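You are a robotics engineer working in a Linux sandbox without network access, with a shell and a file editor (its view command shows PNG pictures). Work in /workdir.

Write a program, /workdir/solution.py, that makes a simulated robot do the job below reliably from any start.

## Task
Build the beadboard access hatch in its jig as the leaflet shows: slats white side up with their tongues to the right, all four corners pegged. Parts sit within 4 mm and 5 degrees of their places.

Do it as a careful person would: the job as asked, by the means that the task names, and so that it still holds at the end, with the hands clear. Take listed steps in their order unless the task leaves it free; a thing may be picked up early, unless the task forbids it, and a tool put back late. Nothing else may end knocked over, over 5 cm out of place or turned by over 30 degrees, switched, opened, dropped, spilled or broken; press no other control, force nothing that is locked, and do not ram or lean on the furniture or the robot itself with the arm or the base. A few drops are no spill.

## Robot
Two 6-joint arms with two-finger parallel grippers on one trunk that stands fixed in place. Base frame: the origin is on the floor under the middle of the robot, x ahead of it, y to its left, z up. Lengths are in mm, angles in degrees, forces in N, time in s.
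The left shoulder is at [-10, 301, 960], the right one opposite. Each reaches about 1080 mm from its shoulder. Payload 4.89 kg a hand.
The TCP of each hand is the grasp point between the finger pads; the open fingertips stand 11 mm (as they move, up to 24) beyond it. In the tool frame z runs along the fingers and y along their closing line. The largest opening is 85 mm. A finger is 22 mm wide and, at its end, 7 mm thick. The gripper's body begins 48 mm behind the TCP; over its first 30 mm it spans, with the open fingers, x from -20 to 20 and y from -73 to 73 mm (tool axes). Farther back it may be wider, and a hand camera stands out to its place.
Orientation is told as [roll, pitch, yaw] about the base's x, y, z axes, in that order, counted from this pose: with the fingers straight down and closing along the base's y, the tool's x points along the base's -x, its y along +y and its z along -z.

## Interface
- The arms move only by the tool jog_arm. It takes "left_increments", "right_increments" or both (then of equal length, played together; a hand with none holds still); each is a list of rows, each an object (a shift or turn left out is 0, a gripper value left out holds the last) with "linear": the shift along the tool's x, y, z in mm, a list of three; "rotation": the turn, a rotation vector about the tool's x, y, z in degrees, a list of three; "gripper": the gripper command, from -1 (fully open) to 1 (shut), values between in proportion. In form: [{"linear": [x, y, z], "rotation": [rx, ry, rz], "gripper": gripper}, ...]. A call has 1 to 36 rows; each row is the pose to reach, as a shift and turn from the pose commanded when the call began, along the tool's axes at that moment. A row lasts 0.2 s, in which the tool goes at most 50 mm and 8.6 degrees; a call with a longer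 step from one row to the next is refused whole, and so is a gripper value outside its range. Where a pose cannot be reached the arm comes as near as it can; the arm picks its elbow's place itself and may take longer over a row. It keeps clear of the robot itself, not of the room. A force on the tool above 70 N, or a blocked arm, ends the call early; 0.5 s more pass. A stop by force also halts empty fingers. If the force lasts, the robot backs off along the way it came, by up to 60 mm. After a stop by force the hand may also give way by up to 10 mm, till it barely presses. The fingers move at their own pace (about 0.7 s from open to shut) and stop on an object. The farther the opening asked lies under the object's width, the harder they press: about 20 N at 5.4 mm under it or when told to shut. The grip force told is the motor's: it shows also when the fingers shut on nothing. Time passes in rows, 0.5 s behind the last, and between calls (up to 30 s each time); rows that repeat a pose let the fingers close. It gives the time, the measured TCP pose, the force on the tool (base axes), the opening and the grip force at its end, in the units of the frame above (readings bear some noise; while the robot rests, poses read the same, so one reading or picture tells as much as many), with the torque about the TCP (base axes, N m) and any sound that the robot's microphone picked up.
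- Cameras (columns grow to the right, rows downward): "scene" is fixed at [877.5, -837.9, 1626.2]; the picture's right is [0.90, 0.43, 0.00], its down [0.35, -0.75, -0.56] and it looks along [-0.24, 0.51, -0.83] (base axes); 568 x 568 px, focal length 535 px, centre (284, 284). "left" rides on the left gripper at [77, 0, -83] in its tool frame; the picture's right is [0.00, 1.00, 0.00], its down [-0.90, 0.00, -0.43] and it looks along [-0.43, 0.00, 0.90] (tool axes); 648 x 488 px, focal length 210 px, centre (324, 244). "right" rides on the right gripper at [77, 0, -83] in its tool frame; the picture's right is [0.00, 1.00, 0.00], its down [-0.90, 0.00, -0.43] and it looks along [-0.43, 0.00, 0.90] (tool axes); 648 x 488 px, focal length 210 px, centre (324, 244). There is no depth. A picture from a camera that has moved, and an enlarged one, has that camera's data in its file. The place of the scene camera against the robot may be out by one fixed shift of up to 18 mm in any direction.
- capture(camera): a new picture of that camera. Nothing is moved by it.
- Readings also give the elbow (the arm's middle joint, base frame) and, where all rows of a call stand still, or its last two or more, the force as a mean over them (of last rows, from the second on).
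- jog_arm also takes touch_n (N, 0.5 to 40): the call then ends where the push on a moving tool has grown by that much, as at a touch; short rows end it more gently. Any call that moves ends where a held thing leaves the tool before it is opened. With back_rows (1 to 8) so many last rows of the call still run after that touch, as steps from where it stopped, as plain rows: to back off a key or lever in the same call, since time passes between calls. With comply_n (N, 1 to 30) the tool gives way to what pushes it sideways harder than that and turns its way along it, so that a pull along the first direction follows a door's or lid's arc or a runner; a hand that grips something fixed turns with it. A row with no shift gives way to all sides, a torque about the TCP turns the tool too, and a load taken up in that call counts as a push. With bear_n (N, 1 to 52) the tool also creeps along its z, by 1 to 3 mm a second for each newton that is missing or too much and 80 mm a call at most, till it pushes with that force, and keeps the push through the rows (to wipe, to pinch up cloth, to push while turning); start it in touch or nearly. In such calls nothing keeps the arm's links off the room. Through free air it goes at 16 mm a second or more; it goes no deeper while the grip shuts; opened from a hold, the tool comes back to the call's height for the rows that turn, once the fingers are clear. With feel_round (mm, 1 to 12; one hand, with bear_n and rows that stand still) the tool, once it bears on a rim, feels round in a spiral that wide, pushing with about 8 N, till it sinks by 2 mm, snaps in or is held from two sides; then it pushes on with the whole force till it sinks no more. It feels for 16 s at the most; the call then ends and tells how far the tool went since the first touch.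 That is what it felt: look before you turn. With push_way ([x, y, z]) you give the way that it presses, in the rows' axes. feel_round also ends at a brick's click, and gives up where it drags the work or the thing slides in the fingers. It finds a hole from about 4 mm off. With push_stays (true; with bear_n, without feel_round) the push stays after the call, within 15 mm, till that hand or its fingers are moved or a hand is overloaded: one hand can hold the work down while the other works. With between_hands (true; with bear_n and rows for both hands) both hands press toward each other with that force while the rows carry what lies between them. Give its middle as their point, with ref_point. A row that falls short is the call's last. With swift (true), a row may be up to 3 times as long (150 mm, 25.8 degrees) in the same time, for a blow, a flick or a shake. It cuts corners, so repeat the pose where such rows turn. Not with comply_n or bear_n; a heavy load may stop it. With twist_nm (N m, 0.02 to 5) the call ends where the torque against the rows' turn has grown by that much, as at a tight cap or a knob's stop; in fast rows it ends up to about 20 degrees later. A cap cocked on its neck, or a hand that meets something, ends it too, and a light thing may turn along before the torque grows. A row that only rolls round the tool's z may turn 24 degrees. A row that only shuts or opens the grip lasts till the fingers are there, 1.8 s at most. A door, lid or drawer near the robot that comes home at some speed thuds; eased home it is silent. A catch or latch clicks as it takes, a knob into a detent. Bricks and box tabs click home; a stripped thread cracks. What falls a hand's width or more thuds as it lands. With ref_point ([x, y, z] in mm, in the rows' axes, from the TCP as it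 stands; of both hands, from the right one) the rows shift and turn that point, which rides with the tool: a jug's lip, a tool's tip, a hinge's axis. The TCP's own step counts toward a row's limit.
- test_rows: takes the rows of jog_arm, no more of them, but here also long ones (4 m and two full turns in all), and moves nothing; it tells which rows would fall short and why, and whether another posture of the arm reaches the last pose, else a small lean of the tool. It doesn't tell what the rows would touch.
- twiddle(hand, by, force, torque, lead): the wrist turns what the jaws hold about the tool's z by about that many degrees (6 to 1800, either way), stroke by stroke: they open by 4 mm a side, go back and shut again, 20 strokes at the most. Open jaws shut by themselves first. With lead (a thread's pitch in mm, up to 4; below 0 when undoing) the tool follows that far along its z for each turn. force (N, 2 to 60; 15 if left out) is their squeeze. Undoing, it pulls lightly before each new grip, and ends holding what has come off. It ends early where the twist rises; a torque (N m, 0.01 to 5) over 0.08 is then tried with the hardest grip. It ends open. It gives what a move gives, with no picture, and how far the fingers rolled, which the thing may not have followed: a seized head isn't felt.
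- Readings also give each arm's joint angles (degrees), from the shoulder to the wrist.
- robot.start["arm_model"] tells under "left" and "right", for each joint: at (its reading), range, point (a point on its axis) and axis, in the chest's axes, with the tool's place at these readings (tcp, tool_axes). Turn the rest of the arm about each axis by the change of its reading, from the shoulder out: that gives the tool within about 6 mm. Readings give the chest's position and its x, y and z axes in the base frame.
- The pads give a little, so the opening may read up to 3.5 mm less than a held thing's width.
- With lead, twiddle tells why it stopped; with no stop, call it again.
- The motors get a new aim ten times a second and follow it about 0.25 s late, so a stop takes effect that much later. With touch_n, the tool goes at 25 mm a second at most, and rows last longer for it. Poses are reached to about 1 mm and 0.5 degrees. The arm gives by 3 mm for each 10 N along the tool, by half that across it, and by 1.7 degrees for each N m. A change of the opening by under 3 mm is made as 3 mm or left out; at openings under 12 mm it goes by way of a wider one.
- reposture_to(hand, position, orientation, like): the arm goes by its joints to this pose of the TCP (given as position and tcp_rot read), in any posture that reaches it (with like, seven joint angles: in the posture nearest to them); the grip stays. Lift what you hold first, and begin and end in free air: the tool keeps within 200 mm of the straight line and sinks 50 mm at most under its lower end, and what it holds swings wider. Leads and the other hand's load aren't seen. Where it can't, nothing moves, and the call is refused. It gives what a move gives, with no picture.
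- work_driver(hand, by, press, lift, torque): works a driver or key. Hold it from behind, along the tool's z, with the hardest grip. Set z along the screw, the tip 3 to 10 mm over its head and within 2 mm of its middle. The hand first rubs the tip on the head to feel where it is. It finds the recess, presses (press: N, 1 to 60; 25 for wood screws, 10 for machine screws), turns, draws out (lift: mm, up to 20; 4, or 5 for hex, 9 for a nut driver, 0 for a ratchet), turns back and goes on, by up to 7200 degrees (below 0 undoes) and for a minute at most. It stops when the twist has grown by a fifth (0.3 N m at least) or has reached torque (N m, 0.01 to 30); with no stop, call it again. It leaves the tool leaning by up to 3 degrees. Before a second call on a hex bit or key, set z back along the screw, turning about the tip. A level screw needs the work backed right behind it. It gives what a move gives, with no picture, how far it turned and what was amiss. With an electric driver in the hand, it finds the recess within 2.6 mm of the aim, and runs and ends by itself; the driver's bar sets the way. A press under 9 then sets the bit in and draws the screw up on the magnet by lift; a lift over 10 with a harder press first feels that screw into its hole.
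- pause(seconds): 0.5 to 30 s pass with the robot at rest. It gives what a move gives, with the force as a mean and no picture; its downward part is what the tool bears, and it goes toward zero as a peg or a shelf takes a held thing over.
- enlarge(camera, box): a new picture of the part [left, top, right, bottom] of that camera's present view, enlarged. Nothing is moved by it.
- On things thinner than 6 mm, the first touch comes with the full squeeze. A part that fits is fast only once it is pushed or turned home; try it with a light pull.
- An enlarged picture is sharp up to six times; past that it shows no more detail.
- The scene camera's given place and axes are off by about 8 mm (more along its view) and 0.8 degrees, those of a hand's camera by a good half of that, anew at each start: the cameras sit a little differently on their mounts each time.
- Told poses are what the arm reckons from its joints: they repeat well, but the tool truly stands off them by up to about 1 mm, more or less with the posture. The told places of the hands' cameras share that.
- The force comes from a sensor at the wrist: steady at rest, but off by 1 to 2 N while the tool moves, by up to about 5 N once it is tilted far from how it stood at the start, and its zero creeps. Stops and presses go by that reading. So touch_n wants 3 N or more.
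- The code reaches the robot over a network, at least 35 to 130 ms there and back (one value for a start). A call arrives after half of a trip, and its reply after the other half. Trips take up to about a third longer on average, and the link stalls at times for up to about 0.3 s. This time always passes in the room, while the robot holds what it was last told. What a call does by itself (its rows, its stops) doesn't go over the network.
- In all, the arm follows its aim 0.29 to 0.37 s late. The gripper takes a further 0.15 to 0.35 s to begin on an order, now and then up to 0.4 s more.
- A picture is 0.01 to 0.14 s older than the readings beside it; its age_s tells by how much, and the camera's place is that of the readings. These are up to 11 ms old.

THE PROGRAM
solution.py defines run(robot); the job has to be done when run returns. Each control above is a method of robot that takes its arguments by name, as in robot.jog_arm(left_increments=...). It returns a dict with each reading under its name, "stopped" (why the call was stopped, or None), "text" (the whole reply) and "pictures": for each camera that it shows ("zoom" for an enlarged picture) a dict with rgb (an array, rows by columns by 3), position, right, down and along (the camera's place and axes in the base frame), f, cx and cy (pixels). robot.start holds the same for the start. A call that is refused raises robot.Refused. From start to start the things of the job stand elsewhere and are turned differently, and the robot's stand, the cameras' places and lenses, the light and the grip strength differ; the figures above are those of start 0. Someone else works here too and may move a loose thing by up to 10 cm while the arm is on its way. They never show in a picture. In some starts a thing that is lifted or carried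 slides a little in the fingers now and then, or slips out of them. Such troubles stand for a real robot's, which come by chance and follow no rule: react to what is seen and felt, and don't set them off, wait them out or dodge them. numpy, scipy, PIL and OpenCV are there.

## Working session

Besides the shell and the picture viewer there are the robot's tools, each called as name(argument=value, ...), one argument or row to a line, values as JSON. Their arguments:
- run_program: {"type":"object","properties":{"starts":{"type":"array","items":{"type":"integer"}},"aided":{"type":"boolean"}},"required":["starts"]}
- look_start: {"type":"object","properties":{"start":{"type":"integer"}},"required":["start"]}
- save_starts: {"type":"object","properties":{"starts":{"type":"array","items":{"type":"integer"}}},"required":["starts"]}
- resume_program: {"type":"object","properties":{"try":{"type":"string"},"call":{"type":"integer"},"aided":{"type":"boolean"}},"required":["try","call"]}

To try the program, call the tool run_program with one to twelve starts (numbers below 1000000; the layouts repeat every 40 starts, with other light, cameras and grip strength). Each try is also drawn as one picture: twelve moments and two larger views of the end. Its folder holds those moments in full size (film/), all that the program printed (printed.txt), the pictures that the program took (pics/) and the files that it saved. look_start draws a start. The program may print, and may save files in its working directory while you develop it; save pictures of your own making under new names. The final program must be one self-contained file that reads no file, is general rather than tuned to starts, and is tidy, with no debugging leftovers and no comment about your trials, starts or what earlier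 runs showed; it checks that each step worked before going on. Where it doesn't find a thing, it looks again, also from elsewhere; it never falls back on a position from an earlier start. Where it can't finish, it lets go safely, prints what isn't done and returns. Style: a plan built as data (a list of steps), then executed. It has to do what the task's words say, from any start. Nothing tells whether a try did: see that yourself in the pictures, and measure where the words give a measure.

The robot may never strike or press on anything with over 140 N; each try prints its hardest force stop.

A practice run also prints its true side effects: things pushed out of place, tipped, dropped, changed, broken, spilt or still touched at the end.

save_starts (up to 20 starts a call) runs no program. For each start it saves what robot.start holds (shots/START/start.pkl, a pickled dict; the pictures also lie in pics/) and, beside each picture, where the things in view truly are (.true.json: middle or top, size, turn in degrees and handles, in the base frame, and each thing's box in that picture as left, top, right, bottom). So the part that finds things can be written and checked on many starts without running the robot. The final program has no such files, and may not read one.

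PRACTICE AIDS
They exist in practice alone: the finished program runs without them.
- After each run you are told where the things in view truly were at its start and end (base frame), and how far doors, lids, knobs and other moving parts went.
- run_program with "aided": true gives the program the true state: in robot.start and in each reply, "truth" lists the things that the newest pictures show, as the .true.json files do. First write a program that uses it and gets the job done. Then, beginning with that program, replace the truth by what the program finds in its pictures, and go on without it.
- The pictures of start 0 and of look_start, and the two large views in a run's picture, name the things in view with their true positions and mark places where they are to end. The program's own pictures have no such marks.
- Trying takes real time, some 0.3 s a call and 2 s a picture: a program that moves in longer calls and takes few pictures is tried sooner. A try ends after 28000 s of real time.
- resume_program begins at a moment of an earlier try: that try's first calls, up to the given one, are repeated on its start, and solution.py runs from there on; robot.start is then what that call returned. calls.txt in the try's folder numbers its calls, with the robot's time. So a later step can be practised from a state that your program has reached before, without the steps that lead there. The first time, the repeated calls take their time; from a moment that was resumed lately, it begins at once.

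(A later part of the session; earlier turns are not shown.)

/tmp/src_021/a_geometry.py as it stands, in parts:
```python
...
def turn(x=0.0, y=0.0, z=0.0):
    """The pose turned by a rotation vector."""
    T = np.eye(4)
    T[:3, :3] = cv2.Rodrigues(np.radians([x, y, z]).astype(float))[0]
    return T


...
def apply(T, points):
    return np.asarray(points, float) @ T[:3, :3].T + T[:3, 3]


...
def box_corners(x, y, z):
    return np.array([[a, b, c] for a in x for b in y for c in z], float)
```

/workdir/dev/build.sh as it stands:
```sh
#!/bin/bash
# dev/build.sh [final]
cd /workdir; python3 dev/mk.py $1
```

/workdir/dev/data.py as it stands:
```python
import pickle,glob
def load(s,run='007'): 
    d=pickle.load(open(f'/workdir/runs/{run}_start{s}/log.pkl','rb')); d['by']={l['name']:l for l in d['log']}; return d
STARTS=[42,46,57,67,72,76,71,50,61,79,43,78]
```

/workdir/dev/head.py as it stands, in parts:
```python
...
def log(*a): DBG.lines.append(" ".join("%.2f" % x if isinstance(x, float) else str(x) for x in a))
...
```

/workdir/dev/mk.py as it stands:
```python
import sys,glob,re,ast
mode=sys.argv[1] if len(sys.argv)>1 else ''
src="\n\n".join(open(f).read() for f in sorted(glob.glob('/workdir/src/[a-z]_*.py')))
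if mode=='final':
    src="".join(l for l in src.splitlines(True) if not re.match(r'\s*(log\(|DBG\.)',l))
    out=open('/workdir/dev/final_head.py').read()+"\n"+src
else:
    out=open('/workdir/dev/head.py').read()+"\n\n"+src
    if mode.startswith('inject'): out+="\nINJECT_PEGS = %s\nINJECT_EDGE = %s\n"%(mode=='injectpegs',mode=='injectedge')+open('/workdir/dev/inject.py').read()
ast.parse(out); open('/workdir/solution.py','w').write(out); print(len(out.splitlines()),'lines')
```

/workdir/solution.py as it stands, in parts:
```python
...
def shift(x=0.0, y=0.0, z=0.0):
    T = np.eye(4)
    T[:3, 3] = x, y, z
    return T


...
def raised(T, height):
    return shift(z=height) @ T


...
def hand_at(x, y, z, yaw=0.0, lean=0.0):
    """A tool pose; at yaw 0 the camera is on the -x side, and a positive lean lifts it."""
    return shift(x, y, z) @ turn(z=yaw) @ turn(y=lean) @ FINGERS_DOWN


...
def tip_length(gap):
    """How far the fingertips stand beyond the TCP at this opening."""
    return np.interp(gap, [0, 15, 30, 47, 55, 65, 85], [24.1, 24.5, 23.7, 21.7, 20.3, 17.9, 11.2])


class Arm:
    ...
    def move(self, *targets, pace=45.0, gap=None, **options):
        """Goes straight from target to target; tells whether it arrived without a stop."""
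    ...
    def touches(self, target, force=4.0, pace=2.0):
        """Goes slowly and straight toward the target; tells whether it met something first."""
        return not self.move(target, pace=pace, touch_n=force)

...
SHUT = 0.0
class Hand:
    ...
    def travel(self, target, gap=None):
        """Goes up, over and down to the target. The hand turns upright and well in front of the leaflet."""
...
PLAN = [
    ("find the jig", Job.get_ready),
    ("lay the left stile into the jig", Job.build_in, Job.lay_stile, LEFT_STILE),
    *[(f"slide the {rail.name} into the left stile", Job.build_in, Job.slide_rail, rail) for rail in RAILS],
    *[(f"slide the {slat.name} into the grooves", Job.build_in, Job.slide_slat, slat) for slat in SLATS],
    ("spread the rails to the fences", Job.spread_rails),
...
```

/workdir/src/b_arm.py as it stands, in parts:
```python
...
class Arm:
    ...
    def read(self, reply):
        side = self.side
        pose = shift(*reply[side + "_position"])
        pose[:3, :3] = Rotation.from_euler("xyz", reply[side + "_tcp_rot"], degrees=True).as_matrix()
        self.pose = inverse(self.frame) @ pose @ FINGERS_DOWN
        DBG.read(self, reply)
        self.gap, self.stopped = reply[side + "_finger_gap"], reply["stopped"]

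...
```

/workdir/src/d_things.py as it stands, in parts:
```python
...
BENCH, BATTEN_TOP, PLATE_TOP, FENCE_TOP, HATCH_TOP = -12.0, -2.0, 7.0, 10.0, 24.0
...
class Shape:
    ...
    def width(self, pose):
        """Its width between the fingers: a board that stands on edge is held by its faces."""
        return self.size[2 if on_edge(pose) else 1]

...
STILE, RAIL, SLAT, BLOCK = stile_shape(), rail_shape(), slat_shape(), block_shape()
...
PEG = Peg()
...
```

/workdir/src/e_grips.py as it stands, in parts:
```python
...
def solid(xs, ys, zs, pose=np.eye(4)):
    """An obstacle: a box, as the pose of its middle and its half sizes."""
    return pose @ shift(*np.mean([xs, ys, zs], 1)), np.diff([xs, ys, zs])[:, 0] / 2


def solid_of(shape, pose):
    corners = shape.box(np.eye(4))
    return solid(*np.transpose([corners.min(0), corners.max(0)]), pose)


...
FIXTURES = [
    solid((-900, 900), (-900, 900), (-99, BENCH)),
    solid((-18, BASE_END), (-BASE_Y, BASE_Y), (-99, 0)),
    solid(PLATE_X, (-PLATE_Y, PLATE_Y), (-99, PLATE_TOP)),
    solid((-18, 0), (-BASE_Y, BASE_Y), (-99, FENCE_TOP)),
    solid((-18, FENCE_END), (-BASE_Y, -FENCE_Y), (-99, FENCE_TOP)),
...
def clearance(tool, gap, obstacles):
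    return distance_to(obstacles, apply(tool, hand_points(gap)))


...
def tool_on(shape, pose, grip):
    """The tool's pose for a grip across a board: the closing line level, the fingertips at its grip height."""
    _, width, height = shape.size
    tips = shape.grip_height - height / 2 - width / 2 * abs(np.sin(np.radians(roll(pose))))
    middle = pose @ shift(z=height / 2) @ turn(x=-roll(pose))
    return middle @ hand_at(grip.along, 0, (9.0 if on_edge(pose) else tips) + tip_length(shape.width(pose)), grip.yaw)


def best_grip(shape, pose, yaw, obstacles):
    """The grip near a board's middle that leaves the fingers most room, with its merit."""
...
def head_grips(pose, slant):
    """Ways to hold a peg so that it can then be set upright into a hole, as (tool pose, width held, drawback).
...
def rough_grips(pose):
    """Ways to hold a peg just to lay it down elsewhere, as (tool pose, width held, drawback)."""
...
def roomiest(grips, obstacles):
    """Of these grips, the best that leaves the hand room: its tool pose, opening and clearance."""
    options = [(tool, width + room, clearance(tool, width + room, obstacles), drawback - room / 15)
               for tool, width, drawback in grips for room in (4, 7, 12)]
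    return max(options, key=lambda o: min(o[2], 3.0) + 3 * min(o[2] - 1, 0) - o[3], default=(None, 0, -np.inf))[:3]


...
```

```bash
cd /workdir; ls runs/028_start27 runs/028_start27/pics | head -60; head -60 runs/028_start27/log.txt; echo; head -40 runs/028_start17/log.txt; cat dev/env.py
```

```text
runs/028_start27:
calls.txt
dbg.pkl
film
film.png
log.txt
pics
printed.txt
solution.py

runs/028_start27/pics:
000_left.json
000_left.png
000_right.json
000_right.png
000_scene.json
000_scene.png
005_right.json
005_right.png
007_right.json
007_right.png
010_right.json
010_right.png
014_right.json
014_right.png
017_right.json
017_right.png
023_right.json
023_right.png
026_right.json
026_right.png
028_zoom.json
028_zoom.png
030_zoom.json
030_zoom.png
033_zoom.json
033_zoom.png
035_zoom.json
035_zoom.png
042_zoom.json
042_zoom.png
044_zoom.json
044_zoom.png
051_zoom.json
051_zoom.png
053_zoom.json
053_zoom.png
060_zoom.json
060_zoom.png
062_zoom.json
062_zoom.png
069_zoom.json
069_zoom.png
071_zoom.json
071_zoom.png
075_zoom.json
075_zoom.png
077_zoom.json
077_zoom.png
079_zoom.json
== find the jig
   [pic 0]
   [pic 1]
   [pic 2]
   [pic 3]
   [pic 4]
  calib [ 0.63  0.35  6.88 -0.08 -1.6   1.34 -5.45 -0.25  0.11  0.06] 0.93
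  plate felt 0.41 [-0.   -0.14  0.7 ]
  calib [-0.06  0.12 -0.01 -0.08 -1.55  1.43 -5.84 -0.25  0.08  0.13] 0.93
   [pic 5]
    shows peg block 0.92 1.00 2.48 1.55 0.87
    shows peg block 0.17 1.00 1.39 0.89 0.53
    shows peg block 0.11 0.00 0.84 0.92 0.53
    shows peg block 0.09 0.96 1.07 1.22 0.64
    shows peg block 0.07 0.33 1.16 0.93 0.91
    shows peg block 0.05 0.00 1.11 1.22 0.68
    shows peg block 0.01 0.34 1.05 1.08 0.84
  block [array([ 127.18, -174.72,  -12.  ,    0.  ,    0.  ,   -0.17])]
== peg the test
   [pic 6]
  pegs [[219.0, -186.0, 8.0], [-4.0, -155.0, 8.0], [176.0, -147.0, 8.0], [303.0, -93.0, 8.0]]
   [pic 7]
   [pic 8]
  peg read [ 180.03 -146.39   -5.46] axis [ 0.78 -0.61  0.11] overlap 0.89
   [pic 9]
   [pic 10]
  peg read [ 180.01 -146.18   -5.2 ] axis [ 0.78 -0.61  0.11] overlap 0.89
  grip plan -4.69 19 [ 187.29 -151.87   15.12   13.93   40.42  -36.28]
  rough plan 2.59 41.36 [ 175.   -146.18   14.9     0.      0.     90.  ]
  straightened 4 [-51.78  -0.06   7.01] [ 0.14 -0.28  1.1 ]
   [pic 11]
   [pic 12]
  peg read [ 180.01 -145.99   -5.62] axis [ 0.78 -0.61  0.12] overlap 0.89
  grip plan -4.54 19 [ 188.11 -152.34   14.71   14.94   43.3   -36.06]
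  rough plan 2.78 41.34 [ 175.   -145.99   14.93    0.      0.     90.  ]
  straightened 4 [-52.2    0.45   6.68] [-0.21 -0.64  1.4 ]
   [pic 13]
   [pic 14]
  peg read [ 179.99 -146.25   -4.69] axis [ 0.78 -0.61  0.16] overlap 0.89
  grip plan -4.73 19 [ 186.45 -151.32   15.71   12.97   37.53  -36.62]
  rough plan 2.52 42.68 [ 174.32 -146.25   15.04    0.      0.     90.  ]
  straightened 4 [-51.69   0.36   6.88] [-0.07 -0.21  0.9 ]
   [pic 15]
   [pic 16]
  peg read [ 180.2  -146.16   -5.81] axis [ 0.78 -0.61  0.12] overlap 0.89
  grip plan -4.67 19 [ 187.48 -151.86   15.15   13.94   40.42  -36.32]
  rough plan 2.61 41.35 [ 175.2  -146.16   14.92    0.      0.     90.  ]
  straightened 4 [-51.9    0.13   6.89] [-0.42 -0.57  1.3 ]
   [pic 17]
   [pic 18]
  peg read [ 179.91 -146.38   -4.58] axis [ 0.78 -0.61  0.15] overlap 0.88
  TROUBLE the peg cannot be gripped by its head [ 191.89 -146.25   66.31] 60.50
   [pic 19]
   [pic 20]
  peg read [ 180.14 -146.4    -4.73] axis [ 0.79 -0.61  0.08] overlap 0.88
   [pic 21]
   [pic 22]
  peg read [ 179.93 -146.41   -4.83] axis [ 0.78 -0.61  0.12] overlap 0.89
  grip plan -4.92 19 [ 187.21 -152.11   15.16   13.95   40.42  -36.33]
  rough plan 3.41 44.49 [ 173.37 -142.41   14.93    0.      0.     90.  ]

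== find the jig
   [pic 0]
   [pic 1]
   [pic 2]
   [pic 3]
   [pic 4]
  calib [ 2.48 -2.16  6.5   0.35 -4.93  2.53 -3.7   0.04  0.52 -0.2 ] 0.96
  plate felt 1.30 [-0.   -0.28  1.1 ]
  calib [-0.16  0.26 -0.04 -0.19 -5.04  2.93 -4.92  0.06  0.5  -0.01] 0.96
   [pic 5]
    shows peg block 0.95 1.00 3.47 1.57 0.92
    shows peg block 0.06 0.28 0.83 0.75 0.70
    shows peg block 0.08 0.02 0.92 0.95 0.86
    shows peg block 0.43 0.15 1.19 0.94 0.94
    shows peg block 0.05 0.23 1.08 1.08 0.66
    shows peg block 0.08 0.09 1.34 0.94 0.94
  block [array([ 124.45, -176.45,  -12.  ,    0.  ,    0.  ,   -0.43])]
== peg the test
   [pic 6]
  pegs [[64.0, -172.0, 8.0], [210.0, -148.0, 8.0], [85.0, -145.0, 8.0], [161.0, -104.0, 8.0], [99.0, -111.0, 32.0], [37.0, -112.0, 32.0], [302.0, -93.0, 8.0]]
   [pic 7]
   [pic 8]
  peg read [ 164.51 -103.35    4.43] axis [0.46 0.   0.89] overlap 0.34
   [pic 9]
   [pic 10]
  peg read [ 209.05 -151.57   16.28] axis [-0.01 -0.13  0.99] overlap 0.86
   [pic 11]
   [pic 12]
  peg read [  77.11 -102.89    2.79] axis [-0.97  0.14 -0.22] overlap 0.49
   [pic 13]
   [pic 14]
  peg read [  85.25 -144.51   -5.53] axis [ 0.81 -0.56  0.16] overlap 0.90
   [pic 15]
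   [pic 16]
  peg read [  85.09 -144.4    -5.49] axis [ 0.81 -0.56  0.18] overlap 0.91
  grip plan -4.34 19 [  94.45 -150.87   14.38   14.5    46.49  -32.57]
  rough plan 5.14 45.09 [  78.25 -144.4    15.07    0.      0.     90.  ]
  grip 24.40 26.80 [ 3.25 -4.71  0.83] [ 1.9  -1.57  0.73  0.    0.4  -1.11]
  TROUBLE the hand was stopped on its way: stopped in row 4 (right hand): the held thing left the tool; the commanded pose is now the measured one [  78.35 -144.23   44.64] 0.00
   [pic 17]
import sys,glob,time; sys.path.insert(0,'/workdir/dev')
from data import *
for f in ['/workdir/dev/head.py']+sorted(glob.glob('/workdir/src/[a-z]_*.py')): exec(compile(open(f).read(),f,'exec'))
np.set_printoptions(precision=2,suppress=True,linewidth=200)
def draw(view,items,scale=2,show_mask=True):
    im=view.rgb.copy()
    if show_mask: im[view.clear<0.5]=im[view.clear<0.5]*0.6+[50,0,50]
    im=cv2.resize(im.clip(0,255).astype(np.uint8),None,fx=scale,fy=scale,interpolation=cv2.INTER_CUBIC)
    for o,pose,*c in items:
        p=o.facing(view,pose,1)[0] if hasattr(o,'facing') else o
        for q in view.project(apply(pose,p)): cv2.circle(im,tuple(np.round((q*scale-0.5).clip(-999,9999)*16).astype(int).tolist()),16,c[0] if c else (255,0,0),-1,cv2.LINE_AA,4)
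    return im
def save(ims,cols=2,path='/tmp/m.png'):
    ims=list(ims)
    while len(ims)%cols: ims.append(np.zeros_like(ims[0]))
    cv2.imwrite(path,np.vstack([np.hstack(ims[k:k+cols]) for k in range(0,len(ims),cols)])[...,::-1])
def calibrated(s):
    d=load(s); l=d['by']['survey']; v=View(l['pic'],l['tool'],85)
    J=jig_in(v,752)
    mk=lambda n,J,m=np.eye(4): View(d['by'][n]['pic'],inverse(J)@d['by'][n]['tool'],85,J,m)
    V=[mk(n,J) for n in ['cal0','cal1','cal2','cal3']]
    x,sup=fit(JIG,V,lambda x:shift(*x[:3])@turn(z=x[3]),[20,20,10,3,6,6,6,1,1,1],[14,8,4,3,2,1.5],mount=lambda x:nudge(x[4:]))
    J=J@shift(*x[:3])@turn(z=x[3])
    return d,J,x,sup,{n:mk(n,J,nudge(x[4:])) for n in d['by']}
def views(run):
    d=pickle.load(open(glob.glob(f'/workdir/runs/{run}*/dbg.pkl')[0],'rb')); out=[]
    for e in d['views']:
        v=View.__new__(View); v.__dict__.update(e); v.rgb=v.rgb.astype(np.float32); v.light=v.rgb**GAMMA; v.clear=v.clear.astype(np.float32); out.append(v)
    return out
def small(im,f): return cv2.resize(im,None,fx=f,fy=f,interpolation=cv2.INTER_AREA)
```

```bash
cd /workdir; python3 -c "
import cv2,numpy as np
ims=[cv2.imread(f'runs/028_start27/pics/{n}.png') for n in ['026_right','028_zoom','030_zoom','042_zoom']]
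ims=[cv2.resize(i,(648,488)) for i in ims]
cv2.imwrite('/tmp/m.png',np.vstack([np.hstack(ims[:2]),np.hstack(ims[2:])]))
"; sed -n 30,45p runs/028_start27/calls.txt | cut -c1-250
```

```text
30 55.9 s jog_arm
31 57.0 s jog_arm
32 60.5 s jog_arm
33 60.6 s enlarge
34 62.1 s jog_arm
35 62.2 s enlarge
36 66.3 s jog_arm
37 69.3 s jog_arm
38 70.6 s jog_arm
39 74.2 s jog_arm
40 74.2 s enlarge
41 75.8 s jog_arm
42 75.8 s enlarge
43 81.0 s jog_arm
44 84.0 s jog_arm
45 85.1 s jog_arm
```

View /tmp/m.png

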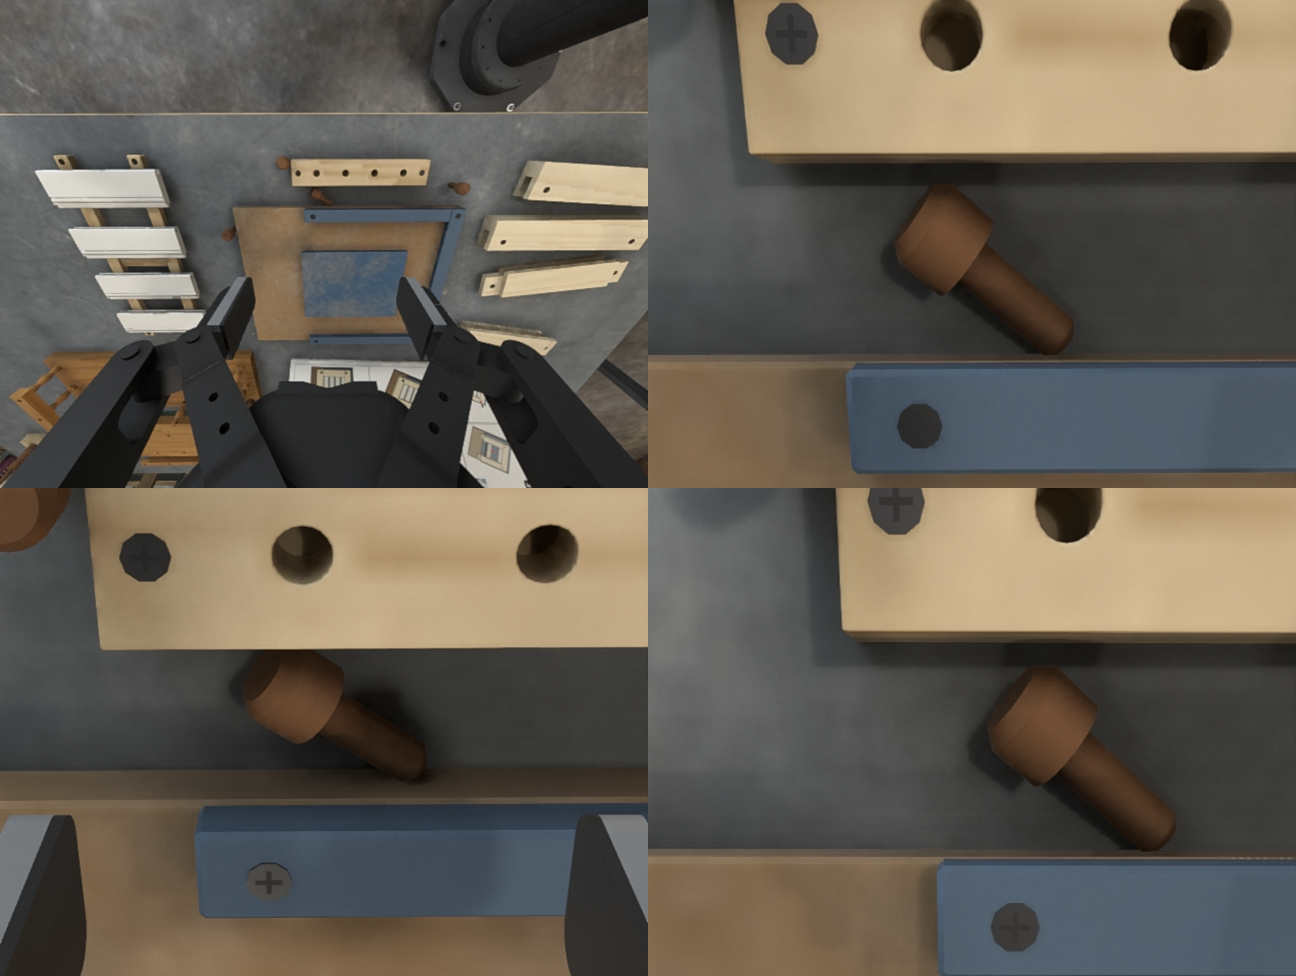

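```bash
cd /workdir; for s in 27 57 67; do echo == $s; grep -E "block \[|straightened|STOP" -B3 runs/028_start$s/log.txt | grep -E "block \[|straightened|STOP|peg read" | head -24; done; cat dev/head.py
```

```text
== 27
  block [array([ 127.18, -174.72,  -12.  ,    0.  ,    0.  ,   -0.17])]
  peg read [ 180.01 -146.18   -5.2 ] axis [ 0.78 -0.61  0.11] overlap 0.89
  straightened 4 [-51.78  -0.06   7.01] [ 0.14 -0.28  1.1 ]
  peg read [ 180.01 -145.99   -5.62] axis [ 0.78 -0.61  0.12] overlap 0.89
  straightened 4 [-52.2    0.45   6.68] [-0.21 -0.64  1.4 ]
  peg read [ 179.99 -146.25   -4.69] axis [ 0.78 -0.61  0.16] overlap 0.89
  straightened 4 [-51.69   0.36   6.88] [-0.07 -0.21  0.9 ]
  peg read [ 180.2  -146.16   -5.81] axis [ 0.78 -0.61  0.12] overlap 0.89
  straightened 4 [-51.9    0.13   6.89] [-0.42 -0.57  1.3 ]
  peg read [ 179.93 -146.41   -4.83] axis [ 0.78 -0.61  0.12] overlap 0.89
  straightened 2 [-51.49  -0.06   6.88] [-0.14 -0.14  1.3 ]
  peg read [ 179.99 -146.2    -5.55] axis [ 0.78 -0.61  0.12] overlap 0.89
  straightened 4 [-51.9    0.38   7.  ] [0.14 0.   0.9 ]
  peg read [ 180.12 -146.14   -5.73] axis [ 0.78 -0.61  0.12] overlap 0.89
  straightened 4 [-51.75   0.04   6.98] [-0.35 -0.35  1.4 ]
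  peg read [ 179.87 -146.07   -5.04] axis [ 0.78 -0.61  0.15] overlap 0.89
  straightened 4 [-51.64   0.26   6.8 ] [-0.21 -0.35  0.8 ]
  peg read [ 180.12 -146.23   -5.5 ] axis [ 0.78 -0.61  0.11] overlap 0.89
  straightened 4 [-51.96   0.34   6.92] [-0.21 -0.21  1.1 ]
  peg read [ 180.08 -145.81   -5.91] axis [ 0.78 -0.61  0.14] overlap 0.89
  straightened 4 [-51.99  -0.15   6.82] [-0.07 -0.35  1.6 ]
  peg read [ 179.94 -146.03   -5.61] axis [ 0.78 -0.61  0.15] overlap 0.89
  straightened 4 [-52.07   0.14   6.81] [-0.57 -0.28  1.5 ]
  peg read [ 180.13 -146.32   -5.03] axis [ 0.78 -0.61  0.12] overlap 0.88
== 57
  block [array([ 125.67, -175.59,  -12.  ,    0.  ,    0.  ,   -0.7 ])]
  peg read [  87.1  -144.98   -5.08] axis [ 0.82 -0.56  0.13] overlap 0.91
  straightened 4 [-51.9   -0.03   7.15] [-0.78 -0.36  1.3 ]
  peg read [  87.01 -144.97   -4.7 ] axis [ 0.82 -0.56  0.12] overlap 0.91
  straightened 4 [-52.01  -0.11   6.95] [-0.28 -0.42  0.9 ]
  peg read [  87.18 -144.94   -4.8 ] axis [ 0.82 -0.56  0.12] overlap 0.90
  straightened 4 [-52.4   -0.35   7.27] [-0.63 -0.92  1.3 ]
  peg read [  86.96 -144.97   -4.32] axis [ 0.82 -0.56  0.14] overlap 0.91
  straightened 4 [-51.68   0.17   6.92] [-0.14 -0.42  1.3 ]
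  peg read [  87.02 -144.73   -5.11] axis [ 0.82 -0.56  0.11] overlap 0.91
  straightened 4 [-51.81   0.29   6.9 ] [-0.49 -0.21  0.2 ]
  peg read [  87.01 -144.84   -3.62] axis [ 0.82 -0.56  0.13] overlap 0.90
  straightened 4 [-51.73  -0.24   6.6 ] [-0.99 -0.99  1.6 ]
  peg read [  86.88 -144.93   -4.67] axis [ 0.82 -0.56  0.13] overlap 0.91
  straightened 4 [-51.96  -0.08   7.23] [-0.92 -0.92  1.  ]
  peg read [  86.93 -144.88   -4.98] axis [ 0.82 -0.56  0.13] overlap 0.91
  straightened 4 [-52.21   0.09   6.85] [-0.71 -0.28  0.5 ]
  peg read [  86.91 -145.02   -4.4 ] axis [ 0.81 -0.56  0.15] overlap 0.91
  straightened 4 [-51.27   0.02   6.89] [-0.28 -0.42  0.7 ]
  peg read [  87.13 -144.78   -4.84] axis [ 0.82 -0.56  0.14] overlap 0.91
  straightened 4 [-51.92   0.06   6.99] [-0.21 -0.64  0.6 ]
  peg read [  87.2  -144.52   -5.69] axis [ 0.82 -0.56  0.13] overlap 0.92
  straightened 4 [-52.07   0.43   6.82] [-0.49 -0.64  0.1 ]
  peg read [  86.97 -144.83   -5.01] axis [ 0.82 -0.56  0.14] overlap 0.91
== 67
  block [array([ 125.45, -173.79,  -12.  ,    0.  ,    0.  ,  179.83])]
  peg read [ 180.05 -145.97   -4.97] axis [ 0.78 -0.62  0.08] overlap 0.88
  straightened 2 [-51.96  -0.53   7.  ] [-0.99  0.28  1.7 ]
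  peg read [ 179.89 -145.98   -4.83] axis [ 0.78 -0.61  0.13] overlap 0.89
  straightened 2 [-51.87  -0.16   6.64] [-0.99  0.71  1.  ]
  peg read [ 179.96 -145.88   -4.66] axis [ 0.78 -0.61  0.16] overlap 0.89
  straightened 2 [-51.93   1.01   3.86] [-0.63  1.49  0.5 ]
  peg read [ 179.87 -146.01   -4.25] axis [ 0.78 -0.61  0.14] overlap 0.89
  straightened 2 [-51.27   1.14   3.09] [-0.64  0.92  1.1 ]
  peg read [ 179.86 -145.8    -4.65] axis [ 0.78 -0.61  0.14] overlap 0.89
  straightened 2 [-51.69   0.94   4.01] [-0.78  0.64  0.3 ]
  peg read [ 180.   -145.95   -4.41] axis [ 0.78 -0.61  0.16] overlap 0.89
  straightened 2 [-51.69   1.37   2.37] [-0.56  0.99  0.5 ]
  peg read [ 179.92 -145.93   -5.2 ] axis [ 0.78 -0.62  0.12] overlap 0.89
  straightened 2 [-52.03   1.48   3.18] [-0.57 -0.28  0.1 ]
  peg read [ 180.04 -146.16   -4.65] axis [ 0.78 -0.62  0.12] overlap 0.88
  straightened 2 [-51.8    1.5    2.48] [-0.35  1.34  0.7 ]
  peg read [ 179.71 -145.85   -4.56] axis [ 0.78 -0.61  0.16] overlap 0.89
  straightened 2 [-51.68   0.84   3.56] [-0.28  1.27  0.5 ]
  peg read [ 179.91 -145.83   -3.84] axis [ 0.78 -0.61  0.16] overlap 0.89
  straightened 2 [-51.6    0.68   3.13] [-0.78  1.06  0.5 ]
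  peg read [ 179.93 -145.83   -5.06] axis [ 0.78 -0.61  0.12] overlap 0.89
  straightened 2 [-51.76   1.11   3.76] [-0.49  0.21  0.4 ]
  peg read [ 180.03 -145.96   -5.55] axis [ 0.78 -0.61  0.13] overlap 0.89
import copy
import itertools
from collections import namedtuple
import pickle
import cv2
import numpy as np
from numpy.lib.stride_tricks import sliding_window_view
from scipy.spatial.transform import Rotation
np.set_printoptions(precision=2, suppress=True, linewidth=200)
class DBG:
    views, lines = [], []
    def view(v):
        DBG.views.append(dict(rgb=v.rgb.astype(np.uint8), f=v.f, centre=v.centre, told=v.told, tool=v.tool, camera=v.camera, clear=v.clear.astype(np.uint8)))
        log("   [pic %d]" % (len(DBG.views) - 1))
    def read(arm, reply):
        side = arm.side
        arm.force = (reply.get(side + "_mean force") or reply[side + "_wrist_force"]) @ arm.frame[:3, :3]
        arm.moment = reply[side + "_moment"] @ arm.frame[:3, :3]
        arm.squeeze = reply[side + "_finger_force"]
        if reply["stopped"] and "as was asked" not in reply["stopped"] and "left the tool" not in reply["stopped"]:
            log("  STOP", reply["stopped"][:200], arm.pose[:3, 3])
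    def save(job):
        pickle.dump(dict(views=DBG.views, frame=job.arm.frame, mount=job.hand.mount), open("dbg.pkl", "wb"))
        open("log.txt", "w").write("\n".join(DBG.lines) + "\n")
        DBG.views.clear(); DBG.lines.clear()
def log(*a): DBG.lines.append(" ".join("%.2f" % x if isinstance(x, float) else str(x) for x in a))
def six(T): return np.r_[T[:3, 3], rotation_of(T)]
```

```bash
cd /workdir; cp solution.py /tmp/solution_final_prev.py; dev/build.sh; cat >> solution.py <<'EOF'


def profile(job):
    hand, arm = job.hand, job.arm
    for yaw in (0, 90):
        for up in (1.5, 3, 5, 7, 9, 12, 16, 20):
            start = hand_at(12, -128 - 26, 10 - up + tip_length(SHUT), yaw)
            hand.travel(raised(start, 30), SHUT)
            arm.touches(start, 4.0, 3.0)
            t = arm.touches(shift(y=24) @ start, 3.0, 1.0)
            print(yaw, up, t, "half", round(-128 - arm.pose[1, 3], 2), "up", round(10 + tip_length(SHUT) - arm.pose[2, 3], 2), arm.force)
            arm.move(start)


PLAN[1:] = [("profile", profile)]
EOF
```

```text
1859 lines
```

run_program(
  starts=[0],
  aided=true,
)

```text
start 0: the program ran to its end; ended at 201 s after 83 calls; force stops 0; side effects: none; picture: runs/029_start0/film.png
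truly, at the start (base frame, mm): grooved stile middle [387.0, -114.0, 752.0], turned 38.0 degrees; tenoned rail middle [544.0, -37.0, 752.0], turned -46.0 degrees; grooved stile middle [483.0, -82.0, 752.0], turned 51.0 degrees; tenoned rail middle [628.0, -6.0, 752.0], turned -44.0 degrees; beadboard slat middle [877.0, -572.0, 755.0], turned 45.0 degrees; button peg middle [613.0, -281.0, 757.0], turned 121.0 degrees; beadboard slat middle [931.0, -518.0, 755.0], turned 45.0 degrees; button peg middle [598.0, -361.0, 757.0], turned 171.0 degrees; beadboard slat middle [986.0, -464.0, 755.0], turned 45.0 degrees; button peg middle [679.0, -455.0, 757.0], turned 125.0 degrees; beadboard slat middle [1040.0, -409.0, 755.0], turned 45.0 degrees; button peg middle [729.0, -488.0, 757.0], turned 149.0 degrees; leaflet middle [925.0, 18.0, 873.0], turned -52.0 degrees
truly, at the end (base frame, mm): grooved stile middle [387.0, -114.0, 752.0], turned 38.0 degrees; tenoned rail middle [544.0, -37.0, 752.0], turned -46.0 degrees; grooved stile middle [483.0, -82.0, 752.0], turned 51.0 degrees; tenoned rail middle [628.0, -6.0, 752.0], turned -44.0 degrees; beadboard slat middle [877.0, -572.0, 755.0], turned 45.0 degrees; button peg middle [613.0, -281.0, 757.0], turned 121.0 degrees; beadboard slat middle [931.0, -518.0, 755.0], turned 45.0 degrees; button peg middle [598.0, -361.0, 757.0], turned 171.0 degrees; beadboard slat middle [986.0, -464.0, 755.0], turned 45.0 degrees; button peg middle [679.0, -455.0, 757.0], turned 125.0 degrees; beadboard slat middle [1040.0, -409.0, 755.0], turned 45.0 degrees; button peg middle [729.0, -488.0, 757.0], turned 149.0 degrees; leaflet middle [925.0, 18.0, 873.0], turned -52.0 degrees
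0 1.5 True half 7.38 up 1.62 [ 0.29 -0.28  0.4 ]
0 3 True half 7.95 up 2.72 [ 0.5  -0.35 -0.4 ]
0 5 True half 7.73 up 4.82 [ 0.5  -0.49 -0.4 ]
0 7 True half 12.4 up 7.22 [ 0.65 -0.63 -0.6 ]
0 9 True half 13.25 up 8.72 [ 0.92 -0.06 -0.3 ]
0 12 True half 13.97 up 11.62 [ 0.22 -0.35 -0.1 ]
0 16 True half 13.82 up 16.22 [ 0.58 -0.84  0.2 ]
0 20 True half 14.1 up 20.22 [ 0.64 -0.34 -0.8 ]
90 1.5 True half 12.12 up 1.62 [ 1.08 -1.05  0.1 ]
90 3 True half 12.26 up 3.22 [ 0.65 -0.91 -0.2 ]
90 5 True half 12.47 up 5.62 [ 0.93 -0.48 -0.1 ]
90 7 True half 12.62 up 7.22 [ 0.93 -0.91 -0.1 ]
90 9 True half 12.4 up 9.32 [ 0.57 -0.56 -0.6 ]
90 12 True half 12.55 up 12.12 [0.99 0.16 0.2 ]
90 16 True half 12.34 up 16.32 [ 0.43 -0.14 -0.4 ]
90 20 True half 12.48 up 20.32 [ 0.43 -0.42 -0.2 ]
```

```bash
cd /workdir; ls dev; cat dev/data.py | head -60; cat runs/02[01]_*/log.txt | grep -E "TROUBLE| met " | sed -E 's/\[.*//' | sort | uniq -c | sort -rn | head -20; ls shots | wc -l
```

```text
a_tmp.py
ba0.py
build.sh
collect.py
data.py
drops.py
e_tmp.py
ed.py
env.py
final_head.py
head.py
inject.py
jigdims.py
l.sh
lay.py
lint.py
meas.py
mk.py
mont.py
reach.py
s.sh
show.py
slatdata.py
t1.py
t2.py
t3.py
t4.py
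t5.py
t6.py
t_bars.py
t_drop.py
t_drop2.py
t_hover.py
t_stats.py
t_surv.py
truth.py
x0.py
x1.py
import pickle,glob
def load(s,run='007'): 
    d=pickle.load(open(f'/workdir/runs/{run}_start{s}/log.pkl','rb')); d['by']={l['name']:l for l in d['log']}; return d
STARTS=[42,46,57,67,72,76,71,50,61,79,43,78]
     15   TROUBLE the stile is not where it was seen 
      6   TROUBLE the slat is not where it was seen 
      4   TROUBLE the hand was stopped on its way: stopped in row 4 (right hand): the held thing left the tool; the commanded pose is now the measured one 
      1   met 9.07 stopped in row 5 (right hand): the force on the tool changed by as much as was asked; the commanded pose now lies on the row's line, as far along as the tool got
      1   TROUBLE the hand was stopped on its way: stopped in row 7 (right hand): the held thing left the tool; the commanded pose is now the measured one 
      1   TROUBLE the fingers met something beside the rail 
      1   TROUBLE something lies in the way in the jig 
40
```

```bash
cd /workdir; cat dev/truth.py dev/lay.py | head -90; for r in runs/021_*; do echo $r $(grep -c TROUBLE $r/log.txt); done; cat runs/02[01]_*/log.txt | grep -E "grip plan|rough plan" | awk '{print $1,$2,int($3), $4}' | sort | uniq -c
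```

```text
import json,pickle,numpy as np
def things(s):
    T={}
    for c in ['scene','left','right']:
        for t in json.load(open(f'/workdir/shots/{s}/pics/000_{c}.true.json'))['things']:
            T[(t['name'],tuple(t['centre']))]=t
    return list(T.values())
def start(s): return pickle.load(open(f'/workdir/shots/{s}/start.pkl','rb'))
def uv(p):
    return (p[0]-p[1])/2**.5,(p[0]+p[1])/2**.5
import sys; sys.path.insert(0,'/workdir/dev')
from truth import *
def stand(s):
    S=[uv(t['centre']) for t in things(s) if 'slat' in t['name'] and t['centre'][2]==755 and t['yaw']==45]
    du=round((np.median([s[0] for s in S])-975)/50)*50
    dv=min(range(-150,151,50),key=lambda d:sum(min(min(abs(s[1]-265-77.1*k-d) for k in range(4)),6) for s in S))
    return du,dv
def tojig(p,du,dv):
    u,v=uv(p); return u-525.3-du,v-420.3-dv,p[2]-752
if __name__=='__main__':
  for s in range(40):
    du,dv=stand(s); T=things(s)
    sl=sorted([(round(np.hypot(t['centre'][0]-60,t['centre'][1]+420)),*np.round(tojig(t['centre'],du,dv)).astype(int).tolist(),int(t['tilt'])) for t in T if 'slat' in t['name']])
    lf=[t for t in T if t['name']=='leaflet'][0]
    print(s,du,dv,' '.join('%d(%d,%d,t%d)'%(a[0],a[1],a[2],a[4]) for a in sl),'| leaf',np.round(tojig(lf['centre'],du,dv))[:2],lf['yaw']+45)
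runs/021_start200 1
runs/021_start201 0
runs/021_start202 0
runs/021_start203 0
runs/021_start204 0
runs/021_start205 0
runs/021_start206 0
runs/021_start207 0
runs/021_start208 0
runs/021_start209 1
runs/021_start210 0
runs/021_start211 0
      1 grip plan -6 19
      6 grip plan 1 27
      1 grip plan 10 27
      1 grip plan 11 27
      2 grip plan 12 27
      2 grip plan 14 27
      1 grip plan 15 27
      2 grip plan 16 27
     10 grip plan 17 27
     13 grip plan 18 27
     15 grip plan 2 27
      4 grip plan 3 27
     19 grip plan 4 27
      4 grip plan 5 27
     12 grip plan 6 27
      1 grip plan 7 27
      2 grip plan 8 27
      1 grip plan 9 27
      1 rough plan 3 44.36
```

```bash
cd /workdir/dev; cat > x2.py <<'EOF'
from env import *
import re,os
old=hand_points
def new(gap):
    tip, half = tip_length(gap), gap / 2
    fingers = [box_corners(np.linspace(-11, 11, 5), side * np.array([half, half + thick]), (tip - up,))
               for side in (-1, 1) for up, thick in ((0, 7.3), (6, 11.7), (10, 13.3), (17, 13.3), (26, 13.3))]
    return np.vstack([*fingers, old(gap)[100:]])
assert len(old(10))>100
seen={}
for f in sorted(glob.glob('/workdir/runs/0[12]*/log.txt')):
    run=f.split('/')[-2]; n=int(run[:3]); s=int(run.split('start')[1])
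    if n in (23,24,25,26,27,28): continue
    L=open(f).read().split('\n'); blk=None; last=None
    for i,l in enumerate(L):
        if l.startswith('  block [array'):
            v=[float(x) for x in re.findall(r'-?\d+\.\d*',l)]; blk=shift(*v[:3])@turn(z=v[5])
        if l.startswith('  peg read') and 'axis' in l:
            v=[float(x) for x in re.findall(r'-?\d+\.\d*(?:e-?\d+)?',l)]; last=v
        if l.startswith('  grip plan') and last:
            key=(s%40,round(last[0]/25),round(last[1]/25))
            seen[key]=(run,last,blk,l)
print(len(seen),len({k[0] for k in seen}))
for key,(run,v,blk,l) in sorted(seen.items()):
    p,a=np.array(v[:3]),np.array(v[3:6]); a/=np.linalg.norm(a)
    if a[2]>0.95: pose=shift(*p)
    else: pose=shift(*p)@turn(z=np.degrees(np.arctan2(a[1],a[0])))@turn(y=np.degrees(np.arccos(a[2])))
    pose=raised(pose, max(0.0, BENCH - apply(pose, PEG.head)[:, 2].min()))
    obs=FIXTURES+[solid((0,250),(-110,110),(0,24))]+[solid_of(BLOCK,blk if blk is not None else shift(125,-174.5,BENCH))]
    out=[]
    for hp in (old,new):
        hand_points=hp
        tool,op,room=roomiest(head_grips(pose,0),obs)
        out.append((room,op,tool))
    hand_points=new
    true_old=clearance(out[0][2],out[0][1],obs)
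    if true_old<1.2 or out[1][0]<1.2:
        t,o,r=roomiest(rough_grips(pose),obs)
        print(key[0],run,p.round(),a.round(2),'old %.1f/%d really %.1f'%(*out[0][:2],true_old),'new %.1f/%d'%out[1][:2],'| rough %.1f op %.0f skew %.2f'%(r,o,abs(t[:3,1]@pose[:3,2])))
EOF
python3 x2.py
```

```text
138 30
3 020_start123 [ 233. -141.   -5.] [-0.78  0.62  0.14] old -7.4/19 really -7.4 new -7.4/19 | rough 3.4 op 44 skew 0.78
17 015_start97 [  87. -145.   -5.] [ 0.82 -0.56  0.13] old -4.5/19 really -4.5 new -4.5/19 | rough 3.5 op 45 skew 0.82
27 014_start67 [-165.  131.   -4.] [-0.76 -0.64  0.07] old -4.6/19 really -4.6 new -4.6/19 | rough 3.3 op 32 skew 0.76
27 015_start107 [ 179. -146.   -5.] [ 0.78 -0.61  0.15] old -4.8/19 really -4.8 new -4.8/19 | rough 2.6 op 43 skew 0.78
31 015_start111 [59. 25. 23.] [-0.6   0.78  0.16] old -6.6/27 really -6.6 new -6.6/27 | rough -1.0 op 47 skew 0.99
```

```bash
cd /workdir/dev; cat > x3.py <<'EOF'
from env import *
import re,os,collections
old=hand_points
def new(gap):
    tip, half = tip_length(gap), gap / 2
    fingers = [box_corners(np.linspace(-11, 11, 5), side * np.array([half, half + thick]), (tip - up,))
               for side in (-1, 1) for up, thick in ((0, 7.3), (6, 11.7), (10, 13.3), (17, 13.3), (26, 13.3))]
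    return np.vstack([*fingers, old(gap)[100:]])
SH=dict(stile=STILE,rail=RAIL,slat=SLAT)
seen={}
for f in sorted(glob.glob('/workdir/runs/0[12]*/log.txt')):
    run=f.split('/')[-2]; n=int(run[:3]); s=int(run.split('start')[1])
    if n>21 or n<14: continue
    step=None
    for l in open(f).read().split('\n'):
        if l.startswith('=='): step=l; first=True
        if l.startswith('  seen') and first and ('left stile into' in step or 'first slat' in step):
            first=False
            try: B=eval(l[7:])
            except Exception as e: continue
            seen[(s%40,step[:16])]=(run,B)
print(len(seen))
c=collections.Counter()
for key,(run,B) in sorted(seen.items()):
    boards=[(SH[b[0]],shift(*b[1:4])@turn(z=b[4])) for b in B if len(b)==6 and b[5]<4]
    for sh,p in boards:
        obs=FIXTURES+[solid_of(*o) for o in boards if o[1] is not p]
        r=[]
        for hp in (old,new):
            hand_points=hp
            r.append(best_grip(sh,p,0,obs))
        hand_points=new
        really=clearance(tool_on(sh,p,r[0][1]),sh.width(p)+r[0][1].room,obs)
        c[really<0.5]+=1
        if really<0.5 or r[0][1]!=r[1][1]: print(key[0],run,sh.name,p[:3,3],'old %.1f'%r[0][0],tuple(r[0][1]),'really %.1f'%really,'new %.1f'%r[1][0],tuple(r[1][1]))
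print(c)
EOF
python3 x3.py | head -70
```

```text
48
16 020_start136 rail [-196.  117.  -12.] old -0.8 (0, -30, 5) really -0.3 new -0.8 (0, -30, 5)
28 019_start28 rail [-220.  116.  -13.] old -2.3 (0, 0, 5) really -2.8 new -2.3 (0, 0, 5)
Counter({np.False_: 179, np.True_: 2})<string>:1: SyntaxWarning: 'float' object is not subscriptable; perhaps you missed a comma?
<string>:1: SyntaxWarning: 'float' object is not subscriptable; perhaps you missed a comma?
<string>:1: SyntaxWarning: 'float' object is not subscriptable; perhaps you missed a comma?
<string>:1: SyntaxWarning: 'float' object is not subscriptable; perhaps you missed a comma?
<string>:1: SyntaxWarning: 'float' object is not subscriptable; perhaps you missed a comma?
<string>:1: SyntaxWarning: 'float' object is not subscriptable; perhaps you missed a comma?
<string>:1: SyntaxWarning: 'float' object is not subscriptable; perhaps you missed a comma?
<string>:1: SyntaxWarning: 'float' object is not subscriptable; perhaps you missed a comma?
<string>:1: SyntaxWarning: 'float' object is not subscriptable; perhaps you missed a comma?
<string>:1: SyntaxWarning: 'float' object is not subscriptable; perhaps you missed a comma?
<string>:1: SyntaxWarning: 'float' object is not subscriptable; perhaps you missed a comma?
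<string>:1: SyntaxWarning: 'float' object is not subscriptable; perhaps you missed a comma?
<string>:1: SyntaxWarning: 'float' object is not subscriptable; perhaps you missed a comma?
<string>:1: SyntaxWarning: 'float' object is not subscriptable; perhaps you missed a comma?
<string>:1: SyntaxWarning: 'float' object is not subscriptable; perhaps you missed a comma?
<string>:1: SyntaxWarning: 'float' object is not subscriptable; perhaps you missed a comma?
<string>:1: SyntaxWarning: 'float' object is not subscriptable; perhaps you missed a comma?
<string>:1: SyntaxWarning: 'float' object is not subscriptable; perhaps you missed a comma?
<string>:1: SyntaxWarning: 'float' object is not subscriptable; perhaps you missed a comma?
<string>:1: SyntaxWarning: 'float' object is not subscriptable; perhaps you missed a comma?
<string>:1: SyntaxWarning: 'float' object is not subscriptable; perhaps you missed a comma?
<string>:1: SyntaxWarning: 'float' object is not subscriptable; perhaps you missed a comma?
<string>:1: SyntaxWarning: 'float' object is not subscriptable; perhaps you missed a comma?
<string>:1: SyntaxWarning: 'float' object is not subscriptable; perhaps you missed a comma?
<string>:1: SyntaxWarning: 'float' object is not subscriptable; perhaps you missed a comma?
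<string>:1: SyntaxWarning: 'float' object is not subscriptable; perhaps you missed a comma?
<string>:1: SyntaxWarning: 'float' object is not subscriptable; perhaps you missed a comma?
<string>:1: SyntaxWarning: 'float' object is not subscriptable; perhaps you missed a comma?
<string>:1: SyntaxWarning: 'float' object is not subscriptable; perhaps you missed a comma?
<string>:1: SyntaxWarning: 'float' object is not subscriptable; perhaps you missed a comma?
<string>:1: SyntaxWarning: 'float' object is not subscriptable; perhaps you missed a comma?
<string>:1: SyntaxWarning: 'float' object is not subscriptable; perhaps you missed a comma?
<string>:1: SyntaxWarning: 'float' object is not subscriptable; perhaps you missed a comma?
<string>:1: SyntaxWarning: 'float' object is not subscriptable; perhaps you missed a comma?
<string>:1: SyntaxWarning: 'float' object is not subscriptable; perhaps you missed a comma?
<string>:1: SyntaxWarning: 'float' object is not subscriptable; perhaps you missed a comma?
<string>:1: SyntaxWarning: 'float' object is not subscriptable; perhaps you missed a comma?
<string>:1: SyntaxWarning: 'float' object is not subscriptable; perhaps you missed a comma?
<string>:1: SyntaxWarning: 'float' object is not subscriptable; perhaps you missed a comma?
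<string>:1: SyntaxWarning: 'float' object is not subscriptable; perhaps you missed a comma?
<string>:1: SyntaxWarning: 'float' object is not subscriptable; perhaps you missed a comma?
<string>:1: SyntaxWarning: 'float' object is not subscriptable; perhaps you missed a comma?
<string>:1: SyntaxWarning: 'float' object is not subscriptable; perhaps you missed a comma?
<string>:1: SyntaxWarning: 'float' object is not subscriptable; perhaps you missed a comma?
<string>:1: SyntaxWarning: 'float' object is not subscriptable; perhaps you missed a comma?
<string>:1: SyntaxWarning: 'float' object is not subscriptable; perhaps you missed a comma?
<string>:1: SyntaxWarning: 'float' object is not subscriptable; perhaps you missed a comma?
<string>:1: SyntaxWarning: 'float' object is not subscriptable; perhaps you missed a comma?
<string>:1: SyntaxWarning: 'float' object is not subscriptable; perhaps you missed a comma?
<string>:1: SyntaxWarning: 'float' object is not subscriptable; perhaps you missed a comma?
<string>:1: SyntaxWarning: 'float' object is not subscriptable; perhaps you missed a comma?
<string>:1: SyntaxWarning: 'float' object is not subscriptable; perhaps you missed a comma?
<string>:1: SyntaxWarning: 'float' object is not subscriptable; perhaps you missed a comma?
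<string>:1: SyntaxWarning: 'float' object is not subscriptable; perhaps you missed a comma?
<string>:1: SyntaxWarning: 'float' object is not subscriptable; perhaps you missed a comma?
<string>:1: SyntaxWarning: 'float' object is not subscriptable; perhaps you missed a comma?
<string>:1: SyntaxWarning: 'float' object is not subscriptable; perhaps you missed a comma?
<string>:1: SyntaxWarning: 'float' object is not subscriptable; perhaps you missed a comma?
<string>:1: SyntaxWarning: 'float' object is not subscriptable; perhaps you missed a comma?
<string>:1: SyntaxWarning: 'float' object is not subscriptable; perhaps you missed a comma?
<string>:1: SyntaxWarning: 'float' object is not subscriptable; perhaps you missed a comma?
```

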